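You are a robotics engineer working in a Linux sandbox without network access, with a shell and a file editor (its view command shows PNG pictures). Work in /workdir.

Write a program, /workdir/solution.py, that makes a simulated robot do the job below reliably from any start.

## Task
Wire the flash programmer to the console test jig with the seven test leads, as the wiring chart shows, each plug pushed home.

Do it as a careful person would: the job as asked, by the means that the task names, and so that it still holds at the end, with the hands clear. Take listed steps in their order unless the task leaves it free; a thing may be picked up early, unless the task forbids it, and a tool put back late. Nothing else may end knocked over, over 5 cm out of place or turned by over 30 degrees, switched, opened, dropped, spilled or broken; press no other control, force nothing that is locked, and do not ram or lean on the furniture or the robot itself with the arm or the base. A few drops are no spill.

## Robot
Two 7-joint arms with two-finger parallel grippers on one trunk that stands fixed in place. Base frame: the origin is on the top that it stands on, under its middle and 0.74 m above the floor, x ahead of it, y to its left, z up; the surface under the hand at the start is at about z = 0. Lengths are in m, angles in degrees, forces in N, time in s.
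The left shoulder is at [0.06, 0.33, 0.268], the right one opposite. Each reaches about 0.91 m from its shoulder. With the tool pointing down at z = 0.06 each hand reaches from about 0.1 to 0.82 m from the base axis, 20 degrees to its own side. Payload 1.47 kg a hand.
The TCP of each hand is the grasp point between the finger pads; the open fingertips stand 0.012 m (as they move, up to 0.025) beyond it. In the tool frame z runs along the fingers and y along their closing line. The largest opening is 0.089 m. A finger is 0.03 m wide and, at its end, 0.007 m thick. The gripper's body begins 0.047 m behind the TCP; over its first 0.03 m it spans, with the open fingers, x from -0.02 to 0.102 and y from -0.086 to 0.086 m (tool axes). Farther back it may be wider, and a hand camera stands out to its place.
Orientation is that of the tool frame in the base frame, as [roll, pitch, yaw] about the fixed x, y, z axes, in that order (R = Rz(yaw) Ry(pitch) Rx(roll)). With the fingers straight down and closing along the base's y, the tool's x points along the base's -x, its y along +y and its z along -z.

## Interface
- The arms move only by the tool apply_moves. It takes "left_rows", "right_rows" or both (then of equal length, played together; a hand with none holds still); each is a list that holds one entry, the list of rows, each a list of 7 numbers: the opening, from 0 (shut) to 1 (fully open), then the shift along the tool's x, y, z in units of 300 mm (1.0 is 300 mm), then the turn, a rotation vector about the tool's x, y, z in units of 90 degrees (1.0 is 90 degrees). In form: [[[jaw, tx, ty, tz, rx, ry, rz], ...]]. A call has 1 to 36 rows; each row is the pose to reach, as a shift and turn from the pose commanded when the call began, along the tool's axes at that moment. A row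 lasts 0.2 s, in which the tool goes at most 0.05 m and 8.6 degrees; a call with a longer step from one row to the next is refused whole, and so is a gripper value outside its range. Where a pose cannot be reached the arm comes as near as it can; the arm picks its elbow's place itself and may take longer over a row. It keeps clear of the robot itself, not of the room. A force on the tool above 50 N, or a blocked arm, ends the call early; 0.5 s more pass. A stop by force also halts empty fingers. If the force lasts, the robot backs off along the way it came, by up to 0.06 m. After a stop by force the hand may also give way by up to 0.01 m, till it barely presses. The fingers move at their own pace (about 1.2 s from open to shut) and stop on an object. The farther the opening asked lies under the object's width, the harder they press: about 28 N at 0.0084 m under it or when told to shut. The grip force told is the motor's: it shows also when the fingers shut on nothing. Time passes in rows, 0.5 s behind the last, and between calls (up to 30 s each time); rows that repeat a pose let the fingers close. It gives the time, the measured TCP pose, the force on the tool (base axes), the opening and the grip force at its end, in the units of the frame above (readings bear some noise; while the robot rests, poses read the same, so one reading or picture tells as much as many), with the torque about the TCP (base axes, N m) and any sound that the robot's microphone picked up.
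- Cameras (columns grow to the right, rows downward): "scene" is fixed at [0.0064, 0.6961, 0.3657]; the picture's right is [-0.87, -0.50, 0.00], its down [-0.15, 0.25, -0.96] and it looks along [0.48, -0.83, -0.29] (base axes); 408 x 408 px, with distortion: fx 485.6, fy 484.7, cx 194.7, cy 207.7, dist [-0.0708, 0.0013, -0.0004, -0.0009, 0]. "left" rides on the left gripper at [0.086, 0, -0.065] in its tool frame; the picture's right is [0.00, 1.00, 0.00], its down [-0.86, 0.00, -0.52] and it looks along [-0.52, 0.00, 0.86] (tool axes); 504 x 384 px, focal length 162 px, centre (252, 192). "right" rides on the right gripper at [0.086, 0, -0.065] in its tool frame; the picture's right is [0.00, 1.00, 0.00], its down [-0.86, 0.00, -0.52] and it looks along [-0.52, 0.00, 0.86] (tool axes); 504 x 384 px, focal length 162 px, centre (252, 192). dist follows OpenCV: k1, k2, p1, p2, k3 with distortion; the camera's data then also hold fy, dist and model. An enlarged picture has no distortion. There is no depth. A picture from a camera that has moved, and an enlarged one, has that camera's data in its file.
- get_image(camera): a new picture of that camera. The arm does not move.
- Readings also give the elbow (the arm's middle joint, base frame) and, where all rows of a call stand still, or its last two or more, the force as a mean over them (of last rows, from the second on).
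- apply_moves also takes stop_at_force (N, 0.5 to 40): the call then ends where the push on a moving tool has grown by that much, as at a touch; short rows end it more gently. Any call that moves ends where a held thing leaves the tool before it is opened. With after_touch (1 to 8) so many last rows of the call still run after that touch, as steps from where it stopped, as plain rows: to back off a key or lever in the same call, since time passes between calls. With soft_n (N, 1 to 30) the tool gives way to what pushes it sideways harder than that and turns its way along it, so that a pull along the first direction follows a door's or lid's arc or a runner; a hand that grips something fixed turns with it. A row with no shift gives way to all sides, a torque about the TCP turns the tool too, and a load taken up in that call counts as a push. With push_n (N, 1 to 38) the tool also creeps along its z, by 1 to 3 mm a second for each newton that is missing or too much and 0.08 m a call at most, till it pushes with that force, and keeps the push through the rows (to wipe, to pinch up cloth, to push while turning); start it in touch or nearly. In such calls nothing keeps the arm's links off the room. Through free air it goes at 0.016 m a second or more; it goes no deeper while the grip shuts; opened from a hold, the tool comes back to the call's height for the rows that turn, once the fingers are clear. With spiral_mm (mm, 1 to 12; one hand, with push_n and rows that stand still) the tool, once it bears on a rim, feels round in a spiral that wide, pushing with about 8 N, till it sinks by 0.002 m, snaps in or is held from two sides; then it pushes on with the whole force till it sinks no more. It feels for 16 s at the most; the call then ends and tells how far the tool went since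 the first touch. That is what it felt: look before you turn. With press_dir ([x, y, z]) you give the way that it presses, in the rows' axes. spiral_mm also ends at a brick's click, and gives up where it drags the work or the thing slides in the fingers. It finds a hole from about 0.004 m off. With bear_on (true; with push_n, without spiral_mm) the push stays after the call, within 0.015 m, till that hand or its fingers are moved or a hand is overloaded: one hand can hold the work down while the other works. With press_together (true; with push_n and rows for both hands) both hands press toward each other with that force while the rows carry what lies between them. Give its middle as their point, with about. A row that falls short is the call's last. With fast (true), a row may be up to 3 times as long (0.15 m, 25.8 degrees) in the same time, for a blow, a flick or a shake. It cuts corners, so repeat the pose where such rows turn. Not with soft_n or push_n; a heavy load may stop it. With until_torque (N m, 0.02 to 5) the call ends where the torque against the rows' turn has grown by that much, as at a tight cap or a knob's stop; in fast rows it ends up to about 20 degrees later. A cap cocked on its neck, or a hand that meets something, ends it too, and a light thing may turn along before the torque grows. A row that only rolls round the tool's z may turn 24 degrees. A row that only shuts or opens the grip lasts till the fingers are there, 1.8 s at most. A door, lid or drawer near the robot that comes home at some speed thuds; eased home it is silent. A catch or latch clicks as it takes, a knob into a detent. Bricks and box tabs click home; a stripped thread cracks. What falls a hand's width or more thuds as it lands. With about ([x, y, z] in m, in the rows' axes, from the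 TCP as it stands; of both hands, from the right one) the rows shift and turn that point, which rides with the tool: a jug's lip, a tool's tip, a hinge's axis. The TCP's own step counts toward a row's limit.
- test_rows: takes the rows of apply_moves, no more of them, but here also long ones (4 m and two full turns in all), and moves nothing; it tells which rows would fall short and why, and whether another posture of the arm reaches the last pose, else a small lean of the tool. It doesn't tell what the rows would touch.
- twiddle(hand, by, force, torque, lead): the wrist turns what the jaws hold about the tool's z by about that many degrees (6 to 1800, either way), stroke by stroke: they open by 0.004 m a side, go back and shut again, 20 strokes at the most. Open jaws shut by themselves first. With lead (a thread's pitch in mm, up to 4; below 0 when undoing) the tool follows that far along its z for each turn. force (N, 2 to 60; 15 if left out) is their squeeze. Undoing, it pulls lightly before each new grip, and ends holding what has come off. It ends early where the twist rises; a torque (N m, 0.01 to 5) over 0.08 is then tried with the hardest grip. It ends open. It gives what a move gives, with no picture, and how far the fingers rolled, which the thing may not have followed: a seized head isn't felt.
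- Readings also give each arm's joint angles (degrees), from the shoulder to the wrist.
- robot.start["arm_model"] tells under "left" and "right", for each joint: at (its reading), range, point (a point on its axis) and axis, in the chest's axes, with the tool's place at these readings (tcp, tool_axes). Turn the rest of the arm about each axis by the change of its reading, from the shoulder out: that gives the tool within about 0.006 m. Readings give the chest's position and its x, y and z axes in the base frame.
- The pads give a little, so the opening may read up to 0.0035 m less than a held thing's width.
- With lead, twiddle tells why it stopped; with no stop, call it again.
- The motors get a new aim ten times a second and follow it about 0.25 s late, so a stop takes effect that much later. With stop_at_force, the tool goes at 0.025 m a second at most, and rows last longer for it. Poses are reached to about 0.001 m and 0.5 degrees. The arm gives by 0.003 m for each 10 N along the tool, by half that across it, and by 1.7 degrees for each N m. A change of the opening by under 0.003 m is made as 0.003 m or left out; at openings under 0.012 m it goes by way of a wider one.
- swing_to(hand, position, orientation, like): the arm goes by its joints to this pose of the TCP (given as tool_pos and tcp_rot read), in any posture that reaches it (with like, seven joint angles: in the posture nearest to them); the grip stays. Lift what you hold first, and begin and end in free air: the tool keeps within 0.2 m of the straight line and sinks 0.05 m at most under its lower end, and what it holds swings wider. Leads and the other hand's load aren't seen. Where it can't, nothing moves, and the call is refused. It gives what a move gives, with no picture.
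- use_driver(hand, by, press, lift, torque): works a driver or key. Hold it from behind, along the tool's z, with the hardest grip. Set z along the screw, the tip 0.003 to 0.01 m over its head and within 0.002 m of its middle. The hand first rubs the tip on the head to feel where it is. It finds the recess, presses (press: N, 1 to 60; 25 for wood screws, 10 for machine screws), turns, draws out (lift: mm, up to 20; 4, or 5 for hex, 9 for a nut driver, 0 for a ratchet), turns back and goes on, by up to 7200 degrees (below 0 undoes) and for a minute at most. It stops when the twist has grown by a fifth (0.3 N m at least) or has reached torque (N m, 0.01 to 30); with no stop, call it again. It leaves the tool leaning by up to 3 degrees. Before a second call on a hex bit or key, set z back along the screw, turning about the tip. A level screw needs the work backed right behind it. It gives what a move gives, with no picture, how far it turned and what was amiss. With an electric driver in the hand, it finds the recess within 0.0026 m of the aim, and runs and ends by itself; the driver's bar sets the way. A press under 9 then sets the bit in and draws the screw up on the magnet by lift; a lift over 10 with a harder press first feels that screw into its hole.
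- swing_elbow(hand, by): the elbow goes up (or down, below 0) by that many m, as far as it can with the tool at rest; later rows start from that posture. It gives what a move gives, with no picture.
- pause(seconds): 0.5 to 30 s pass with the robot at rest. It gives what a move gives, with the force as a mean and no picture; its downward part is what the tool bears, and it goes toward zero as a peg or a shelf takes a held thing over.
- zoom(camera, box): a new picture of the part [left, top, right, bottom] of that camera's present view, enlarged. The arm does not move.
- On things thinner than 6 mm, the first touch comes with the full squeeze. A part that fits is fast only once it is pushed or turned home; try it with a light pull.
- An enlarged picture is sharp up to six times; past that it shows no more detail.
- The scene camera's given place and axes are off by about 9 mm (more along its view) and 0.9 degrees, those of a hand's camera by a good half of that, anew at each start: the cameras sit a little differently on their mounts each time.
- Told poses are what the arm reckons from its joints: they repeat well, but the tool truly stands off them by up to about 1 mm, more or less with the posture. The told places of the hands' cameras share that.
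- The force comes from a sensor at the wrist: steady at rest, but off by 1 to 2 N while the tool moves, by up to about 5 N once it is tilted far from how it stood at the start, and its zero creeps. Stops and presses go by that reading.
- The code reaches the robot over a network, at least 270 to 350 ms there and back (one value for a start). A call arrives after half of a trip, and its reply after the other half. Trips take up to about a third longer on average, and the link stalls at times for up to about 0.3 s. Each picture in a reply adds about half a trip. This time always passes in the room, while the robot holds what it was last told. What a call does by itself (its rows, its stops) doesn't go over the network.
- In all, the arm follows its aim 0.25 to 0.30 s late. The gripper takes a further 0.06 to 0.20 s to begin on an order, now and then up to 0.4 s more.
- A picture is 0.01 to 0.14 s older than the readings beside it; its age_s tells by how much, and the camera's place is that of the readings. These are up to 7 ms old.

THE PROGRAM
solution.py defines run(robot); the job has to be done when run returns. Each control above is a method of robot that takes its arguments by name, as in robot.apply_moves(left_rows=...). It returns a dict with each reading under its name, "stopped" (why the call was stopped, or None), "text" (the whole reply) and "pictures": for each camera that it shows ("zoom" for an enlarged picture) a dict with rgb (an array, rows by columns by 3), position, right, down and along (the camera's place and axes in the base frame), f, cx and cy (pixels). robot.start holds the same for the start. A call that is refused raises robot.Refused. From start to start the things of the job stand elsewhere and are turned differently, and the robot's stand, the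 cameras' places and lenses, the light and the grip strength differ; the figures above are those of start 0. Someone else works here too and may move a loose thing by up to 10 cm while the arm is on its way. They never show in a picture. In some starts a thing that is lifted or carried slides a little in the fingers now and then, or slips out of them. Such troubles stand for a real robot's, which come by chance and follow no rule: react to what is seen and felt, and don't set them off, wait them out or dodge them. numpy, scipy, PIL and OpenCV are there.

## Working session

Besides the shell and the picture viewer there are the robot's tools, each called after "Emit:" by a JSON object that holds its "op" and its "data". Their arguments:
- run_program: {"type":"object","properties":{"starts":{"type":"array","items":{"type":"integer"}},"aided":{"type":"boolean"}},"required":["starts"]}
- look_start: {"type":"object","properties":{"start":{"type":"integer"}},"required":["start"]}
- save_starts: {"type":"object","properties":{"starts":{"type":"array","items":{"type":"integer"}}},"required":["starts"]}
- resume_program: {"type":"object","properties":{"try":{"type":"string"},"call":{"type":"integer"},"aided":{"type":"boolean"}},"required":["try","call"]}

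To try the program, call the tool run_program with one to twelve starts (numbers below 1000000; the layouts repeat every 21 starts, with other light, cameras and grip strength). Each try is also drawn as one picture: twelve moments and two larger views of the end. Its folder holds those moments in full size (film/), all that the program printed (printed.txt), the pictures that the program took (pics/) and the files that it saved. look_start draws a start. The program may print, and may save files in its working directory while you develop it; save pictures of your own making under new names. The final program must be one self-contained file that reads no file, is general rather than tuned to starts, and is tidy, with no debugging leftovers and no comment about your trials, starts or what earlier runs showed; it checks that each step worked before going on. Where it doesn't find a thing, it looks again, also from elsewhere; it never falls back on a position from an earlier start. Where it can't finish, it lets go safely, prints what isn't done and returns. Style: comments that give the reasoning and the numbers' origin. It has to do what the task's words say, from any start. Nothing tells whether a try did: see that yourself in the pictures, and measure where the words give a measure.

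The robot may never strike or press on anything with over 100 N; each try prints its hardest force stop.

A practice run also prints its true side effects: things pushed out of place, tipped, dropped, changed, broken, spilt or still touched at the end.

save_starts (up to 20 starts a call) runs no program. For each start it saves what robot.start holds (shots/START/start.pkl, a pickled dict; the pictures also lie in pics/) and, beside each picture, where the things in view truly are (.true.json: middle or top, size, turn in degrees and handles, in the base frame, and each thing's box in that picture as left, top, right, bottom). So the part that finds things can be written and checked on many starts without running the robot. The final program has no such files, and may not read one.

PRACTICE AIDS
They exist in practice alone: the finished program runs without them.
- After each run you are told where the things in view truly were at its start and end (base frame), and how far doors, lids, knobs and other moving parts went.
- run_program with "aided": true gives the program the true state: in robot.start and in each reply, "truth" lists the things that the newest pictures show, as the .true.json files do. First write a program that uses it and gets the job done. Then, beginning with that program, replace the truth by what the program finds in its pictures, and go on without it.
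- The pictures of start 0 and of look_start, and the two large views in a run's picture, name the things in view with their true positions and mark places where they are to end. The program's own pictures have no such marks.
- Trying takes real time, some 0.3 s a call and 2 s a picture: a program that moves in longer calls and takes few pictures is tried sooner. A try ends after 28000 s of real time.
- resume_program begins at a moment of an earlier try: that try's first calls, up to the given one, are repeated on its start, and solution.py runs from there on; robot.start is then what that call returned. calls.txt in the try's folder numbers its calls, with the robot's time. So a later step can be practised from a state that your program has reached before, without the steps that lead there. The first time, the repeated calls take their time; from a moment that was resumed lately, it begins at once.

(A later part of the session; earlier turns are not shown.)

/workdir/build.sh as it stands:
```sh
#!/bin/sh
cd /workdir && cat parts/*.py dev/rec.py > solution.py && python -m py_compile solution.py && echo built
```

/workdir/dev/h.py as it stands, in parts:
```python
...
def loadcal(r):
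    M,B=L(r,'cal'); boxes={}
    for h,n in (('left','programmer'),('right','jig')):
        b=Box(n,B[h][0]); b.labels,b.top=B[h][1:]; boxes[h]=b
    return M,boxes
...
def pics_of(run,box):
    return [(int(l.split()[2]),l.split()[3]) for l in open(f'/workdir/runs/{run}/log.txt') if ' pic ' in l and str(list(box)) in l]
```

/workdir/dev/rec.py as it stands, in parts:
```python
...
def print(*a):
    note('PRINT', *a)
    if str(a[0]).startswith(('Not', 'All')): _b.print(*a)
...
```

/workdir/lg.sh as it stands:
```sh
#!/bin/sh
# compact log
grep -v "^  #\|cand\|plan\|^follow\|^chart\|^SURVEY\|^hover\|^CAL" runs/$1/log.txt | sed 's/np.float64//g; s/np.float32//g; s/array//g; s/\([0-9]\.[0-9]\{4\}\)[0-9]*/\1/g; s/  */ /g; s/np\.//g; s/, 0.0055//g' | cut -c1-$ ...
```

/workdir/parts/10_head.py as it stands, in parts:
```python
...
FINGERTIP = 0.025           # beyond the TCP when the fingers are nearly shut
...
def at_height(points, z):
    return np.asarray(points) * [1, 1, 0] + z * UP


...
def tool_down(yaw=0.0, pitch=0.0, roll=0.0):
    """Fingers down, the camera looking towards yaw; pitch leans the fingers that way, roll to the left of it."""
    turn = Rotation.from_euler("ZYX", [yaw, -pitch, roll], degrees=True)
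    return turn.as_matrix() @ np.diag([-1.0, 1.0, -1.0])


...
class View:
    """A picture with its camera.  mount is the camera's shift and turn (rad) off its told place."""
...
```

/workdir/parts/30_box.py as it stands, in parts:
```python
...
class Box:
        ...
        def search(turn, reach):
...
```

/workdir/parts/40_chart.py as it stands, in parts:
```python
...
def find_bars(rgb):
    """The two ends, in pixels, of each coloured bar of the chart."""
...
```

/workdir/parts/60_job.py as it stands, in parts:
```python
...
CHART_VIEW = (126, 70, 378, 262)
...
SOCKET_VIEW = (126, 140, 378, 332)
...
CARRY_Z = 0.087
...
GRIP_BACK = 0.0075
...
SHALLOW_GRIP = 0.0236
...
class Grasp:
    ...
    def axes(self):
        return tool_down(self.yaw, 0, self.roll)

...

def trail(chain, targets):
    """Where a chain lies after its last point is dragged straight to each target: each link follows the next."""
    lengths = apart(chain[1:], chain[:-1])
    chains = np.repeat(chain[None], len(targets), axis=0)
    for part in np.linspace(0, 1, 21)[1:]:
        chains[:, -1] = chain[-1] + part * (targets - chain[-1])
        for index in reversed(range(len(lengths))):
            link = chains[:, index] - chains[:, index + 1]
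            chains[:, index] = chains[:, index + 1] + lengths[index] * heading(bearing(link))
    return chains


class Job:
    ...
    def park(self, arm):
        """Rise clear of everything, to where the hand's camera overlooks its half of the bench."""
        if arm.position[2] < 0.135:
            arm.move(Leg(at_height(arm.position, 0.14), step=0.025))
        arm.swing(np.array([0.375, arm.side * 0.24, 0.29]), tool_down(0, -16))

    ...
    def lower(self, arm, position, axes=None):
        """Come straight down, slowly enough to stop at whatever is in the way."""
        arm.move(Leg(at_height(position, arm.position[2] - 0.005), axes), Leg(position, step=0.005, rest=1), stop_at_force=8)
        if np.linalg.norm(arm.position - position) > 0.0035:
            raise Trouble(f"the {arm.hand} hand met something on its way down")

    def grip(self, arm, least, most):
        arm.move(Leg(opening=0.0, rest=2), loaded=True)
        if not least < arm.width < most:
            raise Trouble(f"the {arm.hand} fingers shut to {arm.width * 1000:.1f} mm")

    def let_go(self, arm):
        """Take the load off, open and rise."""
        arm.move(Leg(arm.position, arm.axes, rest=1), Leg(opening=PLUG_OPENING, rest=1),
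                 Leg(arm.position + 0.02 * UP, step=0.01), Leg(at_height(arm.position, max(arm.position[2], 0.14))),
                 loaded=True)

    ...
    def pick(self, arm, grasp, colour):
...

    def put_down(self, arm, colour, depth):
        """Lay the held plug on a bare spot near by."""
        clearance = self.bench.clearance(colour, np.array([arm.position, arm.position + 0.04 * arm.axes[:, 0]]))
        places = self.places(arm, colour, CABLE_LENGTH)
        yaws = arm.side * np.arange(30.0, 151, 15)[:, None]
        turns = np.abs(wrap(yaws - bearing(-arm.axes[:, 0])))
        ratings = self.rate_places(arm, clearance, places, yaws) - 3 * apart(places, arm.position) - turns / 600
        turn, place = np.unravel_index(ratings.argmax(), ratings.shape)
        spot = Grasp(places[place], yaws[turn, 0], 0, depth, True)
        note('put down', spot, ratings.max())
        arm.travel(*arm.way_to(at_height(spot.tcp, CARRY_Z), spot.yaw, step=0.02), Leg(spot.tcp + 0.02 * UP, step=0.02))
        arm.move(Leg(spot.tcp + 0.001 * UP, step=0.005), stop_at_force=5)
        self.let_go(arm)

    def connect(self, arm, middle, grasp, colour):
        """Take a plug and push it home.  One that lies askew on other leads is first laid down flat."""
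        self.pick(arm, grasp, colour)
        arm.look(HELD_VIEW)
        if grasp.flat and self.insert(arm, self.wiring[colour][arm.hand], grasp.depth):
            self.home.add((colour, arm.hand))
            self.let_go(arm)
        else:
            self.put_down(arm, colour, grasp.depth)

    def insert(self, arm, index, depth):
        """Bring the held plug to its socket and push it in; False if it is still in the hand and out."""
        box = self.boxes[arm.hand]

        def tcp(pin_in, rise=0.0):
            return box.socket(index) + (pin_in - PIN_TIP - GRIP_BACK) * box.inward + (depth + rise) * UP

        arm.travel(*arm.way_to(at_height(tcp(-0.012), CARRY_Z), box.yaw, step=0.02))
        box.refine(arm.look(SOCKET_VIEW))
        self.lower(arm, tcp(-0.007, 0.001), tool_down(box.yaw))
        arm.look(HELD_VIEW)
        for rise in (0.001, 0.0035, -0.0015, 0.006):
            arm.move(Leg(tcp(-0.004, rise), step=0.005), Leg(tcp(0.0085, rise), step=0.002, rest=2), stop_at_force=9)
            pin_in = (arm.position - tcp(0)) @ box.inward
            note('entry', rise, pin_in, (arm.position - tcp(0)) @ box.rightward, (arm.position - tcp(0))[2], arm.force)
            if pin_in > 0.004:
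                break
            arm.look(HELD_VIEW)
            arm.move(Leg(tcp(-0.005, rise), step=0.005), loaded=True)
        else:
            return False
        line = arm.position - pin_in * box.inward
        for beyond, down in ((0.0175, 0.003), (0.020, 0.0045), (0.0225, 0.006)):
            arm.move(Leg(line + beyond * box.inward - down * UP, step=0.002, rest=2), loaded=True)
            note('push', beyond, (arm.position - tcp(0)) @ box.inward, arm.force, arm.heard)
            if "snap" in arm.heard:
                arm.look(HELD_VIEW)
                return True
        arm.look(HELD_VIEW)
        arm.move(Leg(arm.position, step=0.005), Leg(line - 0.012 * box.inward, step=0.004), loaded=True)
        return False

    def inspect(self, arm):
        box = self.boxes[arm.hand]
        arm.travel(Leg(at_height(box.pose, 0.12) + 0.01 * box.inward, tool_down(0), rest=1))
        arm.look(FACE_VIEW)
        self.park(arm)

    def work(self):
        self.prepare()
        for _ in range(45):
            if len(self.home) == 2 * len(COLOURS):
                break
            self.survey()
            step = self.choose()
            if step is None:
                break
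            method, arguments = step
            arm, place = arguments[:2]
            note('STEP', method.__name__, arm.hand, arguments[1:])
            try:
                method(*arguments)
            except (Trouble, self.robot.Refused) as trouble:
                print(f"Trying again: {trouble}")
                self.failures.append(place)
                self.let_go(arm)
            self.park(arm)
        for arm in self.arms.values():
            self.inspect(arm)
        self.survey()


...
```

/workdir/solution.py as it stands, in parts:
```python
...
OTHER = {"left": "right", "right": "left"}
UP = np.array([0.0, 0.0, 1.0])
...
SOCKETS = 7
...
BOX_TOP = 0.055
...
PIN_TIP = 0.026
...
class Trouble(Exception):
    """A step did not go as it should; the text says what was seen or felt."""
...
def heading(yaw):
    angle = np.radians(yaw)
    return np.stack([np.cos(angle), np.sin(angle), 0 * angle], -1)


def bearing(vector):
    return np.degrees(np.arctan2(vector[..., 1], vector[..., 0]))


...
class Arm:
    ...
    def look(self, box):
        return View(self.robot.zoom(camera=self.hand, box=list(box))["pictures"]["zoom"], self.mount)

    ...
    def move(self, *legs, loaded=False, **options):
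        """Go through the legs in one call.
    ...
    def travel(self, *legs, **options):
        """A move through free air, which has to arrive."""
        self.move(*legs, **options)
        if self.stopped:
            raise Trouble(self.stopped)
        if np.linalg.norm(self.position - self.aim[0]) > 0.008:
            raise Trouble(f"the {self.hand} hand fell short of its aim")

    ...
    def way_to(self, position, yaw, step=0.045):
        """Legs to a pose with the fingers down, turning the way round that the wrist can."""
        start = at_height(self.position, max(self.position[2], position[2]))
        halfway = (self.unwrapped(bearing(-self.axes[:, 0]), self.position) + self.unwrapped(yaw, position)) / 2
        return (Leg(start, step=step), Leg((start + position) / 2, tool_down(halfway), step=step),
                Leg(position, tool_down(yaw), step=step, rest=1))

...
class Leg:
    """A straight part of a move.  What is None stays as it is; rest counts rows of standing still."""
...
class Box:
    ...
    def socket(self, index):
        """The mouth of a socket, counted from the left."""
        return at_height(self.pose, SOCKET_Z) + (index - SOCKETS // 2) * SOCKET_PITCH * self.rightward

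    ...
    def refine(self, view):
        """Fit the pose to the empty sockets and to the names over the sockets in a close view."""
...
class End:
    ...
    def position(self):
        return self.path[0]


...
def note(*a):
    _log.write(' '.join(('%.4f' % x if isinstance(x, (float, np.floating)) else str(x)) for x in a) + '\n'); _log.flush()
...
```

```bash
cd /workdir && grep "^T" runs/013_start0/log.txt | head -3 | cut -c1-700; grep -v "^T" runs/013_start0/log.txt | tail -8 | cut -c1-200
```

```text
T 20 0 0.0400 0 'right hand would fall short: row 33, 34, 35, 36 (row 33: the arm would meet the other arm; short by 0.007 m and 0.0 degrees; no clear posture reaches the last pose from here; it does with the tool turned by [-11.0, 10.0, 4.0] degrees about the base axes)'
T 20 0 0.0400 12 'every row is in reach'
T 20 0 0.0700 0 'every row is in reach'
  #4 apply r t=10.6 real=15 cpu 0.0 [0.3748, -0.2401, 0.2899] [179.7, -16.0, -179.9] F [-0.18, 0.24, 0.22] w 0.0000 el -0.3430 j7 -166.5000 
  #5 swing l t=12.4 real=17 cpu 0.0 [0.3999, 0.0293, 0.1603] [179.8, 0.0, -179.9] F [-0.2, -0.2, 0.1] w 0.0110 el 0.2900 j7 -137.8000 
  #102 pic 0 scene [100, 40, 330, 270] cpu 0.0
  #103 swing r t=49.6 real=143 cpu 0.0 [0.4498, -0.27, 0.2202] [179.9, 49.8, -95.2] F [-0.3, -0.2, 0.3] w 0.0000 el -0.3260 j7 -143.4000 
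  #104 pic 1 right [126, 40, 378, 232] cpu 0.0
  #105 swing l t=52.9 real=153 cpu 0.0 [0.4003, 0.0301, 0.16] [179.9, 0.1, -90.0] F [0.0, -0.2, 0.2] w 0.0110 el 0.2908 j7 -48.2000 
  #106 pic 2 right [126, 40, 378, 232] cpu 0.0
  #107 pic 3 scene [100, 40, 330, 270] cpu 0.0
```

```bash
cd /workdir && cat > dev/e6.py <<'EOF'
import re,collections
T=collections.defaultdict(list)
for l in open('runs/013_start0/log.txt'):
    if l.startswith('T'):
        a=l.split(); m=re.search(r'short: row (\d+).*?: ([^;]*);',l)
        T[(a[1],a[2])].append('ok' if 'every' in l else ('%d%s'%(140-5*(int(m[1])-2),'' if 'other arm' in m[2] else '*') if m else l[20:50]))
for k,v in T.items(): print(k,v)
from dev.h import *
ims=[cv2.resize(P('013_start0',k)['rgb'],(600,457 if k in(1,2) else 600)) for k in range(4)]
im=np.vstack([np.hstack([ims[0],ims[3]]),np.hstack([ims[1][::-1,::-1],ims[2][::-1,::-1]])])
cv2.imwrite('view/grip.png',im[...,::-1])
EOF
python -m dev.e6
```

```text
('20', '0') ['-15', 'ok', 'ok', 'ok']
('20', '30') ['-10', 'ok', 'ok', 'ok']
('20', '60') ['-10', 'ok', 'ok', 'ok']
('20', '90') ['145*', '145*', '145*', '145*']
('20', '130') ['145*', '145*', '145*', '145*']
('20', '170') ['145*', '145*', '145*', '145*']
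('30', '0') ['ok', 'ok', 'ok', 'ok']
('30', '30') ['ok', 'ok', 'ok', 'ok']
('30', '60') ['145*', '145*', '145*', '145*']
('30', '90') ['145*', '145*', '145*', '145*']
('30', '130') ['145*', '145*', '145*', '145*']
('30', '170') ['145*', '145*', '145*', '145*']
('40', '0') ['ok', 'ok', 'ok', 'ok']
('40', '30') ['ok', 'ok', 'ok', 'ok']
('40', '60') ['145*', '145*', '145*', '145*']
('40', '90') ['145*', '145*', '145*', '145*']
('40', '130') ['145*', '145*', '145*', '145*']
('40', '170') ['145*', '145*', '145*', '145*']
('50', '0') ['ok', 'ok', 'ok', 'ok']
('50', '30') ['ok', 'ok', 'ok', 'ok']
('50', '60') ['145*', '145*', '145*', '145*']
('50', '90') ['145*', '145*', '145*', '145*']
('50', '130') ['145*', '145*', '145*', '145*']
('50', '170') ['145*', 'ok', '145*', 'ok']
```

View /workdir/view/grip.png

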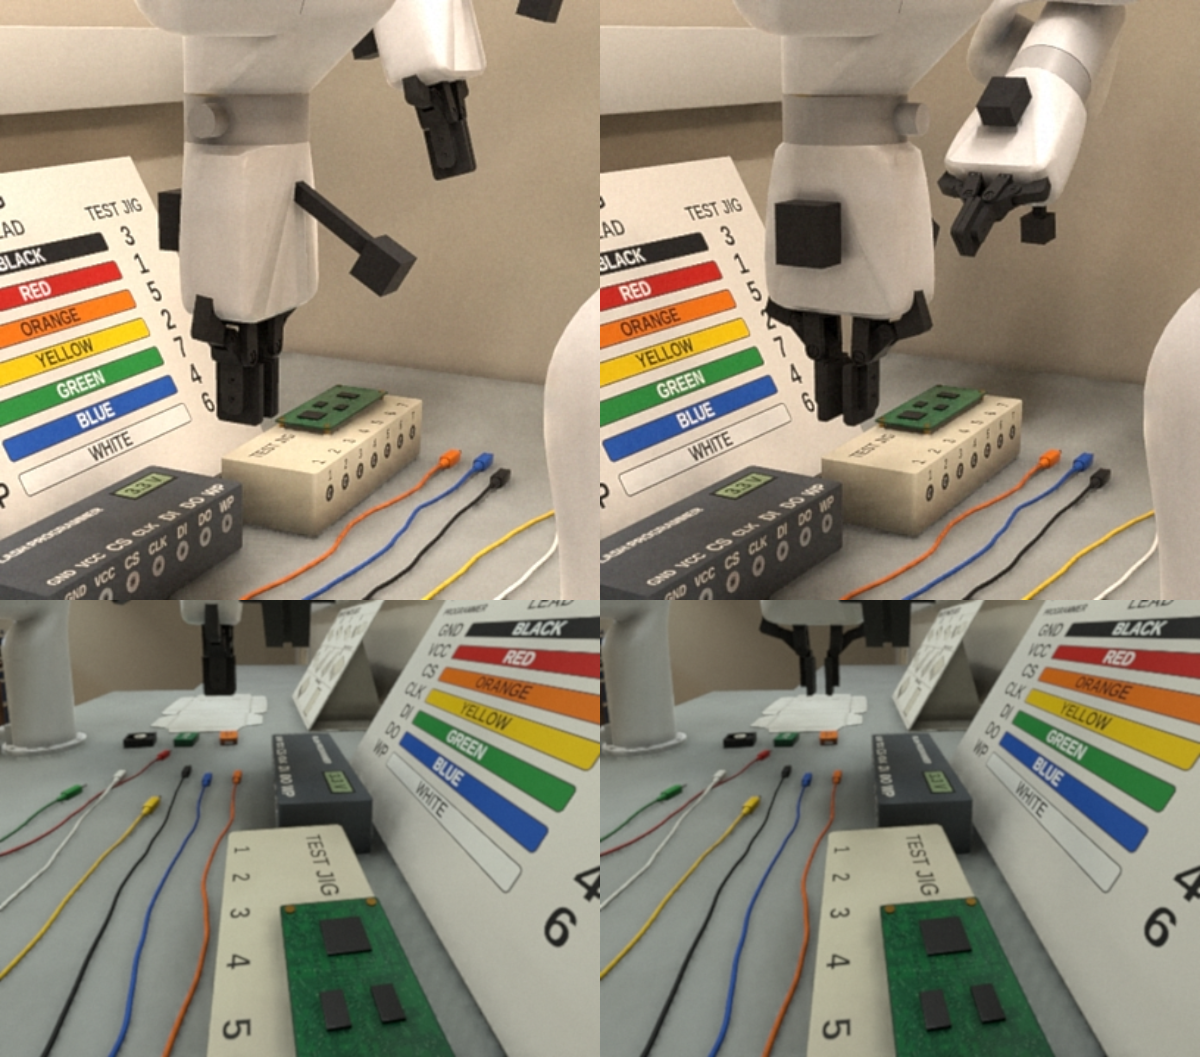

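```bash
cd /workdir && cat > dev/e7.py <<'EOF'
from dev.h import *
seen=set()
for d in sorted(glob.glob('runs/0*_start*')):
    r=os.path.basename(d); s=int(r.split('start')[1])
    if s%21 in seen or not os.path.exists(d+'/cal.pkl'): continue
    try:
        M,b=loadcal(r); k=pics_of(r,CHART_VIEW)[-1][0]
    except Exception as e: continue
    seen.add(s%21)
    v=View(P(r,k),M['left']); bars=find_bars(v.rgb)
    order=['red','orange','yellow','green','blue']
    H,_=cv2.findHomography(np.array([[e,i] for i in range(5) for e in (0.,1.)]),(np.vstack([bars[c] for c in order])-v.centre)/v.focal)
    A=v.axes@H
    print(s,b['left'].pose,b['right'].pose-b['left'].pose,'lean %.1f yaw %.1f'%(np.degrees(np.arctan(A[0,1]/A[2,1])),np.degrees(np.arctan(A[0,0]/A[1,0]))), (A@[0.5,4,1])/np.linalg.norm(A[:,0])*0.22+v.position-at_height(b['left'].pose,0))
EOF
python -m dev.e7
```

```text
10 [ 0.4545  0.0546 -0.2335] [-0.0216 -0.2539 -1.2773] lean 29.5 yaw 0.2 [ 0.1386 -0.1413  0.0832]
12 [0.4547 0.0554 0.1667] [-0.0277 -0.2498 -5.9334] lean 29.4 yaw -0.1 [ 0.1382 -0.1414  0.0828]
14 [0.4042 0.0555 0.1881] [-0.025  -0.2551  0.2518] lean 29.1 yaw 0.1 [ 0.145  -0.1455  0.0823]
16 [ 0.4547  0.1553 -0.1494] [-0.0001 -0.2699  0.2989] lean 29.3 yaw 0.2 [ 0.1388 -0.1414  0.0822]
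19 [ 0.4548  0.155  -0.0317] [-0.0246 -0.2493 -4.8702] lean 29.2 yaw 0.3 [ 0.1389 -0.141   0.0823]
20 [ 0.4041  0.1051 -0.3413] [-0.0186 -0.2686  8.6711] lean 28.8 yaw 0.2 [ 0.1448 -0.1449  0.0827]
3 [0.4043 0.1052 0.3581] [-0.0254 -0.2554 -6.3053] lean 30.1 yaw -0.3 [ 0.1374 -0.141   0.0833]
6 [ 0.4051  0.1546 -0.264 ] [-0.0309 -0.273  -2.4383] lean 29.5 yaw 0.1 [ 0.1383 -0.1414  0.0827]
7 [0.4553 0.155  0.1999] [-0.0261 -0.267   4.4379] lean 29.2 yaw -0.2 [ 0.1379 -0.1415  0.0832]
8 [0.4043 0.2057 0.0744] [-0.0167 -0.2567 -6.8514] lean 29.3 yaw -0.2 [ 0.1386 -0.1412  0.0825]
9 [0.4546 0.1549 0.1937] [-0.0137 -0.2758 -0.3705] lean 29.5 yaw -0.1 [ 0.1384 -0.141   0.0828]
0 [0.4549 0.055  0.2363] [-0.0337 -0.2747  2.0589] lean 29.7 yaw -0.2 [ 0.1429 -0.1295  0.083 ]
1 [0.4556 0.1548 0.1726] [ 0.0004 -0.269  -0.4231] lean 30.7 yaw -0.3 [ 0.1467 -0.1679  0.0803]
2 [0.4544 0.0554 0.1122] [-0.0108 -0.2538  0.8011] lean 30.0 yaw 0.4 [ 0.143  -0.1403  0.0826]
4 [0.4551 0.0547 0.1106] [-0.0114 -0.2612 -2.2551] lean 29.7 yaw -0.1 [ 0.1382 -0.1411  0.083 ]
5 [ 0.4044  0.1042 -0.5037] [ 0.0005 -0.2684  0.8588] lean 30.1 yaw 0.5 [ 0.1371 -0.1412  0.0835]
```

```bash
cd /workdir && cat > dev/e8.py <<'EOF'
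from dev.h import *
from scipy.spatial import cKDTree
import itertools
def bx(x0,x1,y,z0,z1,s=0.004): 
    g=np.stack(np.meshgrid(np.linspace(x0,x1,max(2,int((x1-x0)/s))),np.linspace(-y,y,max(2,int(2*y/s))),np.linspace(z0,z1,max(2,int((z1-z0)/s)))),-1).reshape(-1,3); return g
def hand(op):
    f=[bx(-0.016,0.016,np.interp(z,[-0.027,-0.019,-0.01,0.0175,0.025],[0.027,0.0215,0.0165,0.013,0.007])+op/2,z,z+1e-4) for z in np.linspace(-0.027,0.025,14)]
    p=[bx(-0.008,0.008,0.054+op/4,-0.06,-0.038)]
    a=np.linspace(0,2*np.pi,72)
    se=lambda c:np.sign(c)*np.abs(c)**0.8
    for z in np.arange(-0.047,-0.27,-0.005):
        A,B=(np.interp(z,[-0.09,-0.047],[0.0375,0.028]),0.055) if z>-0.147 else (0.0375,0.052) if z>-0.18 else (0.047,0.047)
        p.append(np.c_[A*se(np.cos(a)),B*se(np.sin(a)),0*a+z])
    p+= [bx(-0.05,-0.03,0.0225,-0.117,-0.077),bx(0.068,0.104,0.014,-0.085,-0.047),bx(0.03,0.07,0.006,-0.12,-0.08)]
    return np.vstack(f),np.vstack(p)
pl=np.vstack(hand(0.019))@tool_down(0).T+[-0.018,0,0.051]; T=cKDTree(pl)
F,B=hand(0)
def ev(th,ph,yaw,xh,dy):
    ax=Rotation.from_euler('XY',[th,ph],degrees=True).as_matrix()@tool_down(yaw)
    f,b=F@ax.T,B@ax.T; tip=FINGERTIP*ax[:,2]; o=np.array([xh,-dy,0.055+tip[2]-f[:,2].min()])-tip
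    f,b=f+o,b+o
    return T.query(np.vstack([f,b])[::2])[0].min(), b[:,2].min()-0.055, ((0.10+0.577*b[:,2]-b[:,0])*0.866).min(), f[f[:,2].argmin()]
if __name__=='__main__':
  for xh in (0.035,0.05,0.06):
    res=[(min(r[:3]),th,ph,yaw,np.array(r[:3]),r[3]) for th in (20,25,30,35,40) for ph in (0,10,15,20,25) for yaw in (0,15,30,45,60) for r in [ev(th,ph,yaw,xh,0.008)]]
    for r in sorted(res,key=lambda r:-r[0])[:6]: print(xh,r[1:])
EOF
python -m dev.e8
```

```text
0.035 (40, 25, 15, array([0.0083, 0.0119, 0.0307]), array([ 0.0506, -0.0053,  0.055 ]))
0.035 (40, 25, 0, array([0.0068, 0.0162, 0.0314]), array([ 0.0495, -0.009 ,  0.055 ]))
0.035 (35, 25, 15, array([0.0063, 0.0181, 0.0337]), array([ 0.0506, -0.0059,  0.055 ]))
0.035 (40, 25, 60, array([0.0057, 0.0111, 0.0307]), array([ 0.0332, -0.0218,  0.055 ]))
0.035 (30, 25, 15, array([0.005 , 0.0242, 0.0357]), array([ 0.0506, -0.0066,  0.055 ]))
0.035 (40, 20, 15, array([0.0028, 0.0137, 0.0394]), array([ 0.0512, -0.0062,  0.055 ]))
0.05 (35, 25, 15, array([0.0201, 0.0181, 0.0207]), array([ 0.0656, -0.0059,  0.055 ]))
0.05 (30, 25, 15, array([0.0148, 0.0242, 0.0227]), array([ 0.0656, -0.0066,  0.055 ]))
0.05 (35, 25, 30, array([0.0142, 0.0155, 0.0231]), array([ 0.0657, -0.0022,  0.055 ]))
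0.05 (40, 20, 15, array([0.0155, 0.0137, 0.0264]), array([ 0.0662, -0.0062,  0.055 ]))
0.05 (35, 20, 15, array([0.0136, 0.0201, 0.0289]), array([ 0.0662, -0.0067,  0.055 ]))
0.05 (25, 25, 30, array([0.0131, 0.0266, 0.0262]), array([ 0.0657, -0.0031,  0.055 ]))
0.06 (35, 20, 15, array([0.0196, 0.0201, 0.0202]), array([ 0.0762, -0.0067,  0.055 ]))
0.06 (20, 25, 30, array([0.023 , 0.0319, 0.0187]), array([ 0.0757, -0.0036,  0.055 ]))
0.06 (25, 25, 30, array([0.023 , 0.0266, 0.0175]), array([ 0.0757, -0.0031,  0.055 ]))
0.06 (35, 20, 30, array([0.0169, 0.019 , 0.0233]), array([ 0.0502, -0.0215,  0.055 ]))
0.06 (20, 25, 45, array([0.0168, 0.0295, 0.0188]), array([0.0747, 0.0004, 0.055 ]))
0.06 (25, 25, 45, array([0.0167, 0.0253, 0.0167]), array([ 0.0542, -0.0238,  0.055 ]))
```

```bash
cd /workdir && cat > dev/e9.py <<'EOF'
from dev.e8 import *
for o in ((25,25,25),(28,25,20),(22,25,28)):
  ax=Rotation.from_euler('XY',o[:2],degrees=True).as_matrix()@tool_down(o[2])
  print(o,'as tool_down',Rotation.from_matrix(ax@np.diag([-1.,1,-1])).as_euler('ZYX',degrees=True), 'z of x,y axes',ax[2])
  for xh in (0.025,0.04,0.055):
    print(xh,[round(ev(*o,xh,dy)[0]*1000) for dy in (0.008,0.015,0.03,0.045,0.06,0.075,0.09,0.105)],ev(*o,xh,0)[1:])
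EOF
python -m dev.e9
```

```text
(25, 25, 25) as tool_down [33.5594  9.7024 33.5594] z of x,y axes [ 0.1685  0.5449 -0.8214]
0.025 [1, 1, 1, 6, 18, 26, 36, 48] (np.float64(0.027568150569393997), np.float64(0.04689430807256703), array([0.0408, 0.0035, 0.055 ]))
0.04 [5, 6, 9, 14, 26, 38, 47, 58] (np.float64(0.027568150569393997), np.float64(0.033904308072567016), array([0.0558, 0.0035, 0.055 ]))
0.055 [20, 20, 23, 28, 35, 46, 59, 68] (np.float64(0.027568150569393997), np.float64(0.020914308072567032), array([0.0708, 0.0035, 0.055 ]))
(28, 25, 20) as tool_down [29.8346 10.9573 35.4045] z of x,y axes [ 0.1901  0.5688 -0.8002]
0.025 [1, 1, 2, 10, 22, 29, 40, 52] (np.float64(0.025281810627198732), np.float64(0.04537627938878878), array([0.0408, 0.0025, 0.055 ]))
0.04 [7, 8, 13, 18, 29, 41, 49, 60] (np.float64(0.025281810627198732), np.float64(0.03238627938878876), array([0.0558, 0.0025, 0.055 ]))
0.055 [20, 23, 26, 32, 39, 50, 61, 70] (np.float64(0.025281810627198732), np.float64(0.019396279388788754), array([0.0708, 0.0025, 0.055 ]))
(22, 25, 28) as tool_down [35.7025  9.7943 31.4887] z of x,y axes [ 0.1701  0.5147 -0.8403]
0.025 [0, 1, 1, 3, 14, 22, 33, 45] (np.float64(0.030192954802308568), np.float64(0.0481557430229822), array([0.0407, 0.004 , 0.055 ]))
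0.04 [4, 4, 6, 11, 22, 34, 44, 54] (np.float64(0.030192954802308568), np.float64(0.035165743022982185), array([0.0557, 0.004 , 0.055 ]))
0.055 [19, 19, 20, 25, 32, 43, 55, 65] (np.float64(0.030192954802308568), np.float64(0.0221757430229822), array([0.0707, 0.004 , 0.055 ]))
```

```bash
cd /workdir && python - <<'EOF'
import re
s=open('parts/60_job.py').read()
a=s.index('    def connect(self'); b=s.index('    def inspect(self')
new='''    def connect(self, arm, middle, grasp, colour):
        """Take a plug and push it home.  One that lies askew on other leads is first laid down flat."""
        box, index, holder = self.boxes[arm.hand], self.wiring[colour][arm.hand], self.arms[OTHER[arm.hand]]
        self.pick(arm, grasp, colour)
        if not grasp.flat:
            return self.put_down(arm, colour)
        self.enter(arm, box, index, grasp.depth)
        try:
            self.hold(holder, box, index)
            self.push_home(arm, box, grip_point(box, index, grasp.depth, 0))
            self.home.add((colour, arm.hand))
        finally:
            self.release(holder, box)
        self.let_go(arm)

    def enter(self, arm, box, index, depth):
        """Bring the held plug to its socket and feel the pin in, up to where the spring contact begins."""
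        def tcp(pin_in, rise=0.0):
            return grip_point(box, index, depth + rise, pin_in)

        arm.travel(*arm.way_to(at_height(tcp(-0.012), CARRY_Z), box.yaw, step=0.02))
        box.refine(arm.look(SOCKET_VIEW))
        self.lower(arm, tcp(-0.007, 0.001), tool_down(box.yaw))
        # The fingers centre the plug sideways, but it may sit higher or lower between them.
        for rise in (0.001, 0.0035, -0.0015, 0.006):
            arm.move(Leg(tcp(-0.004, rise), step=0.005), Leg(tcp(0.0085, rise), step=0.002, rest=2), stop_at_force=9)
            pin_in = (arm.position - tcp(0)) @ box.inward
            note('entry', index, rise, pin_in, (arm.position - tcp(0)) @ box.rightward, (arm.position - tcp(0))[2], arm.force)
            if pin_in > 0.004:
                return
            arm.move(Leg(tcp(-0.005, rise), step=0.005), loaded=True)
        raise Trouble(f"the pin did not find its socket in the {box.name}")

    def hold(self, arm, box, index):
        """Press a box onto the bench with the shut fingers; on its own it slides sooner than a plug goes in.

        The hand leans away from the plugging one and back along the chart, which leaves 2 cm to
        either.  It keeps to the box's inner third, since the jig carries a circuit board beyond it.
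        """
        inboard = -arm.side * box.rightward
        beside = (box.socket(index) - box.socket(SOCKETS // 2)) @ inboard + 0.075
        axes = tool_down(box.yaw - arm.side * 32, -10, -arm.side * 34)
        spot = (at_height(box.pose, BOX_TOP + 0.012) + np.clip(beside, 0.05, 0.1) * inboard
                + (0.025 if beside < 0.12 else 0.055) * box.inward - FINGERTIP * axes[:, 2])
        arm.travel(Leg(spot + 0.09 * inboard + 0.06 * UP, axes, 0.0), Leg(spot + 0.01 * UP, step=0.025),
                   Leg(spot, step=0.006, rest=1))
        # Under load the arm gives outwards, so pressing a little towards its shoulder makes the push upright.
        way = 0.4 * heading(bearing(arm.shoulder - spot)) - UP
        arm.move(Leg(rest=10), push_n=22, press_dir=(way / np.linalg.norm(way) @ arm.axes).tolist(), bear_on=True)
        note('hold', arm.position - spot, arm.force, way)
        if arm.stopped or arm.force[2] < 12 or arm.position[2] < spot[2] - 0.015:
            raise Trouble(f"the {arm.hand} hand could not hold the {box.name}")

    def release(self, arm, box):
        above = arm.position + 0.035 * UP
        arm.move(Leg(above, step=0.012), Leg(above - 0.09 * arm.side * box.rightward + 0.04 * UP, step=0.03))
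        self.park(arm)

    def push_home(self, arm, box, mouth):
        """Push till the plug snaps in, at about 14 N.  mouth is the TCP with the pin's tip in the socket's mouth.

        The arm acts as a spring of 1.7 N per mm, so aiming beyond the seat sets the force.  As it
        gives, it also bears down on the plug, unless the aim rises by 0.4 of that way.
        """
        line = arm.position - ((arm.position - mouth) @ box.inward) * box.inward
        for beyond in (0.010, 0.013, 0.016):
            arm.move(Leg(line + (0.0105 + beyond) * box.inward + 0.4 * beyond * UP, step=0.002, rest=2), loaded=True)
            note('push', beyond, (arm.position - mouth) @ box.inward, arm.force, arm.heard)
            if "snap" in arm.heard or arm.stopped:
                break
        snapped = "snap" in arm.heard
        arm.move(Leg(arm.position - 0.001 * box.inward, step=0.004, rest=2), loaded=True)
        note('eased', (arm.position - mouth) @ box.inward, arm.force, arm.heard)
        if not snapped:
            raise Trouble(f"the plug did not snap into the {box.name}")

    def recover(self, arm, colour):
        """Free the hand after a step has failed, without dropping a plug."""
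        if 0.008 < arm.width and arm.opening == 0:
            arm.move(Leg(arm.position + 0.022 * arm.axes[:, 0], step=0.004), loaded=True)
            try:
                return self.put_down(arm, colour)
            except (Trouble, self.robot.Refused) as trouble:
                print(f"While laying the {colour} plug down: {trouble}")
        self.let_go(arm)

'''
s=s[:a]+new+s[b:]
s=s.replace('def put_down(self, arm, colour, depth):','def put_down(self, arm, colour):').replace('yaws[turn, 0], 0, depth, True)','yaws[turn, 0], 0, SHALLOW_GRIP, True)').replace('Leg(spot.tcp + 0.001 * UP, step=0.005)','Leg(spot.tcp, step=0.005)')
s=s.replace('''def trail(chain''','''def grip_point(box, index, depth, pin_in):
    """The TCP when the pin of a plug, held at this depth, is pin_in inside a socket."""
    return box.socket(index) + (pin_in - PIN_TIP - GRIP_BACK) * box.inward + depth * UP


def trail(chain''')
s=s.replace('''                self.failures.append(place)
                self.let_go(arm)''','''                self.failures.append(place)
                self.recover(arm, arguments[-1])''')
open('parts/60_job.py','w').write(s)
EOF
./build.sh && sed -i 's/for _ in range(45):/for _ in range(5):/' solution.py
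```

```text
built
```

Emit:
{"op": "run_program", "data": {"starts": [12,1]}}

```text
start 12: the program ran to its end; ended at 251 s after 110 calls; force stops 0; side effects: flash box is still touched; picture: runs/014_start12/film.png
truly, at the start (base frame, m): black test lead middle [0.334, -0.068, 0.003]; black test plug middle [0.335, 0.163, 0.006], turned -91.0 degrees; black test plug middle [0.335, -0.298, 0.006], turned 92.0 degrees; red test lead middle [0.344, -0.174, 0.004]; red test plug middle [0.436, 0.022, 0.006], turned 49.0 degrees; red test plug middle [0.298, -0.395, 0.006], turned 113.0 degrees; orange test lead middle [0.393, -0.084, 0.002]; orange test plug middle [0.383, 0.145, 0.006], turned 97.0 degrees; orange test plug middle [0.395, -0.314, 0.006], turned 103.0 degrees; yellow test lead middle [0.252, -0.058, 0.002]; yellow test plug middle [0.243, 0.172, 0.006], turned 71.0 degrees; yellow test plug middle [0.262, -0.288, 0.006], turned 94.0 degrees; green test lead middle [0.165, -0.035, 0.002]; green test plug middle [0.207, -0.261, 0.006], turned 105.0 degrees; blue test lead middle [0.373, 0.008, 0.002]; blue test plug middle [0.405, 0.227, 0.006], turned 72.0 degrees
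truly, at the end (base frame, m): black test lead middle [0.313, -0.063, 0.003]; black test plug middle [0.335, 0.163, 0.006], turned -121.0 degrees; black test plug middle [0.334, -0.291, 0.006], turned 26.0 degrees; red test lead middle [0.317, 0.021, 0.012]; red test plug middle [0.361, 0.212, 0.006], turned 121.0 degrees; red test plug middle [0.427, -0.103, 0.03], turned -103.0 degrees; orange test lead middle [0.389, -0.098, 0.003]; orange test plug middle [0.346, 0.092, 0.006], turned 58.0 degrees; orange test plug middle [0.395, -0.311, 0.006], turned -151.0 degrees; yellow test lead middle [0.252, -0.058, 0.002]; yellow test plug middle [0.243, 0.172, 0.006], turned 71.0 degrees; yellow test plug middle [0.262, -0.288, 0.006], turned 94.0 degrees; green test lead middle [0.165, -0.035, 0.002]; green test plug middle [0.124, 0.191, 0.006], turned 119.0 degrees; green test plug middle [0.207, -0.261, 0.006], turned 105.0 degrees; blue test lead middle [0.35, -0.052, 0.004]
Not done: orange in the jig, yellow in the programmer, yellow in the jig, green in the programmer, green in the jig, blue in the programmer, blue in the jig, black in the programmer, black in the jig, white in the programmer, white in the jig

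start 1: the program ran to its end; ended at 186 s after 85 calls; force stops 0; side effects: none; picture: runs/014_start1/film.png
truly, at the start (base frame, m): black test lead middle [0.335, 0.032, 0.002]; black test plug middle [0.335, 0.262, 0.006], turned 96.0 degrees; black test plug middle [0.335, -0.198, 0.006], turned 73.0 degrees; red test lead middle [0.31, -0.122, 0.002]; red test plug middle [0.321, 0.108, 0.006], turned 81.0 degrees; red test plug middle [0.3, -0.352, 0.006], turned 95.0 degrees; orange test lead middle [0.389, 0.075, 0.002]; orange test plug middle [0.395, 0.305, 0.006], turned 89.0 degrees; orange test plug middle [0.384, -0.154, 0.006], turned 98.0 degrees; yellow test lead middle [0.263, -0.033, 0.002]; yellow test plug middle [0.274, 0.188, 0.006], turned 67.0 degrees; yellow test plug middle [0.265, -0.254, 0.006], turned 90.0 degrees; green test lead middle [0.172, 0.048, 0.002]; green test plug middle [0.161, 0.277, 0.006], turned 111.0 degrees; green test plug middle [0.184, -0.182, 0.006], turned 97.0 degrees; blue test lead middle [0.403, 0.004, 0.002]
truly, at the end (base frame, m): black test lead middle [0.335, 0.032, 0.003]; black test plug middle [0.335, 0.262, 0.006], turned 168.0 degrees; black test plug middle [0.335, -0.198, 0.006], turned 18.0 degrees; red test lead middle [0.31, -0.122, 0.002]; red test plug middle [0.321, 0.108, 0.006], turned 84.0 degrees; red test plug middle [0.3, -0.352, 0.006], turned 94.0 degrees; orange test lead middle [0.319, 0.019, 0.009]; orange test plug middle [0.386, 0.133, 0.03], turned 143.0 degrees; orange test plug middle [0.385, -0.156, 0.006], turned -93.0 degrees; yellow test lead middle [0.263, -0.033, 0.002]; yellow test plug middle [0.274, 0.188, 0.006], turned 68.0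 degrees; yellow test plug middle [0.265, -0.254, 0.006], turned 88.0 degrees; green test lead middle [0.172, 0.048, 0.002]; green test plug middle [0.161, 0.277, 0.006], turned 111.0 degrees; green test plug middle [0.184, -0.182, 0.006], turned 97.0 degrees; blue test lead middle [0.381, -0.101, 0.01]
Not done: red in the programmer, red in the jig, orange in the jig, yellow in the programmer, yellow in the jig, green in the programmer, green in the jig, blue in the jig, black in the programmer, black in the jig, white in the programmer, white in the jig
```

```bash
cd /workdir; ./lg.sh 014_start12 130; ./lg.sh 014_start1 130
```

```text
 no grasp red [0.434 0.019 0.0055] covered False crowded False reach 0.0790
STEP connect right (([ 0.298 , -0.396 ]), Grasp(middle=([ 0.298 , -0.396 ]), yaw=(252.0), roll=0, depth=0.0211, flat=True_), 'red'
fit [ 0.2966 -0.3937 0.0055] 251.4037
refine jig [ 0.0003 -0.0004 -0.0434] 6 0.1265
entry 0 0.0010 0.0059 -0.0007 0.0008 [-6.07 2.01 2.77]
hold [-0.0021 0.0029 -0.009 ] [ 3.6 -3.86 14.99] [-0.2897 0.2758 -1. ]
push 0.0100 0.0113 [-14.37 2.51 -0.17] 
push 0.0130 0.0152 [-12.4 3.02 -3.15] snap
eased 0.0150 [ 1.21 1.61 -1.97] 
STEP connect left (([0.43 , 0.037 ]), Grasp(middle=([0.43 , 0.037 ]), yaw=(42.0), roll=-10, depth=0.0236, flat=True_), 'red')
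fit [0.4305 0.0383 0.0055] 42.4890
refine programmer [0.0001 0. 0.0288] 6 0.0967
entry 1 0.0010 0.0073 -0.0001 0.0002 [-3.13 -0.08 -1.18]
hold [-0.005 -0.0026 -0.0093] [-0.43 -0.91 18.26] [-0.3193 -0.241 -1. ]
push 0.0100 0.0149 [-10.2 -0.2 -2.09] snap
eased 0.0145 [-1.31 -0.18 -1.4 ] 
PRINT Trying again: the right elbow would swing out too far
put down Grasp(middle=([0.36 , 0.21 ]), yaw=(30.0), roll=0, depth=0.0236, flat=True) 0.6216
MOVED? jig 1.0000 [ -0.0738 -0.0795 -22.5 ]
 no grasp orange [0.384 0.142 0.0055] covered False crowded False reach 0.1446
STEP draw right (([ 0.3878, -0.0662]), (-86.9999), ([0.12 , 0.05 ]), 'orange')
PRINT Trying again: the right hand fell short of its aim
MOVED? jig 0.7739 [ 0.0748 0.0795 22.5 ]
STEP connect left (([0.406 , 0.224 ]), Grasp(middle=([0.406 , 0.224 ]), yaw=(90.0), roll=0, depth=0.0211, flat=True_), 'blue')
fit [0.4054 0.225 0.0055] 93.0676
refine programmer [-0. -0.0001 -0.1132] 6 0.1395
entry 5 0.0010 0.0079 -0.0003 0.0003 [-3.66 0.73 -0.55]
PRINT Trying again: the right elbow would swing out too far
put down Grasp(middle=([0.37 , 0.02 ]), yaw=(75.0), roll=0, depth=0.0236, flat=True) 0.6819
 no grasp orange [ 0.396 -0.315 0.0055] covered False crowded False reach 0.1063
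STEP connect left (([0.3822, 0.14 ]), Grasp(middle=([0.3822, 0.14 ]), yaw=(84.0), roll=-10, depth=0.0236, flat=True_), 'orange')
fit [0.3816 0.142 0.0055] 88.3620
refine programmer [0. 0.0001 0.0734] 8 0.2224
entry 2 0.0010 0.0074 0.0002 0.0000 [-3.21 -0.06 1.23]
hold [-0.0021 -0.0031 -0.0095] [ 0.82 0.5 16.6 ] [-0.3192 -0.241 -1. ]
push 0.0100 0.0145 [-10.44 -0.18 -0.86] snap
eased 0.0141 [ 0.08 -2.48 -2.16] 
PRINT Trying again: the right elbow would swing out too far
put down Grasp(middle=([0.35 , 0.08 ]), yaw=(60.0), roll=0, depth=0.0236, flat=True) 0.7079
PRINT Stopped: the right elbow would swing out too far
PRINT Not done: orange in the jig, yellow in the programmer, yellow in the jig, green in the programmer, green in the jig, blue in
STEP connect left (([0.4162, 0.232 ]), Grasp(middle=([0.4162, 0.232 ]), yaw=(84.0), roll=-10, depth=0.0236, flat=True_), 'blue')
fit [0.4167 0.2308 0.0055] 87.0488
refine programmer [-0.0002 -0. -0.1367] 5 0.1587
entry 5 0.0010 0.0065 0.0004 0.0010 [-5.06 0.21 1.79]
hold [-0.0041 -0.0023 -0.0084] [ 1.69 0.48 16.32] [-0.3101 -0.2527 -1. ]
push 0.0100 0.0134 [-12.29 -0.11 -0.95] snap
eased 0.0130 [ 0.38 -1.18 -3.44] 
 no grasp blue [0.442 0.087 0.0055] covered False crowded True reach -0.0270
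STEP draw left (([0.357 , 0.0689]), (43.4969), ([ 0.34 , -0.05 ]), 'blue')
cable 0.8950 [0.3556 0.0703 0.0055] 52.4969
PRINT Trying again: the left hand fell short of its aim
MOVED? programmer 0.9425 [-0.0519 -0.048 12. ]
STEP draw right (([ 0.4213, -0.1316]), (-19.7102), ([ 0.38 , -0.16 ]), 'blue')
PRINT Trying again: stopped in row 2 (right hand): the arm was blocked (forearm on something outside); the commanded pose is now t
STEP connect left (([0.389 , 0.299 ]), Grasp(middle=([0.389 , 0.299 ]), yaw=(78.0), roll=0, depth=0.0211, flat=True_), 'orange')
fit [0.3887 0.2966 0.0055] 77.0854
refine programmer [-0.0005 -0.0012 0.5016] 7 0.7337
entry 2 0.0010 0.0069 0.0005 0.0000 [-3.36 -3.77 -1.88]
hold [-0.002 -0.0025 -0.0085] [ 3.24 1.16 16.1 ] [-0.2847 -0.281 -1. ]
push 0.0100 0.0142 [-9.34 -6.02 -4.79] snap
eased 0.0139 [ 0.69 -1.84 -4.19] 
STEP connect right (([ 0.3854, -0.154 ]), Grasp(middle=([ 0.3854, -0.154 ]), yaw=(264.0), roll=0, depth=0.0211, flat=True_), 'oran
PRINT Trying again: the right elbow would swing out too far
PRINT Stopped: stopped in row 2 (right hand): the arm was blocked; the commanded pose is now the measured one
PRINT Not done: red in the programmer, red in the jig, orange in the jig, yellow in the programmer, yellow in the jig, green in th
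```

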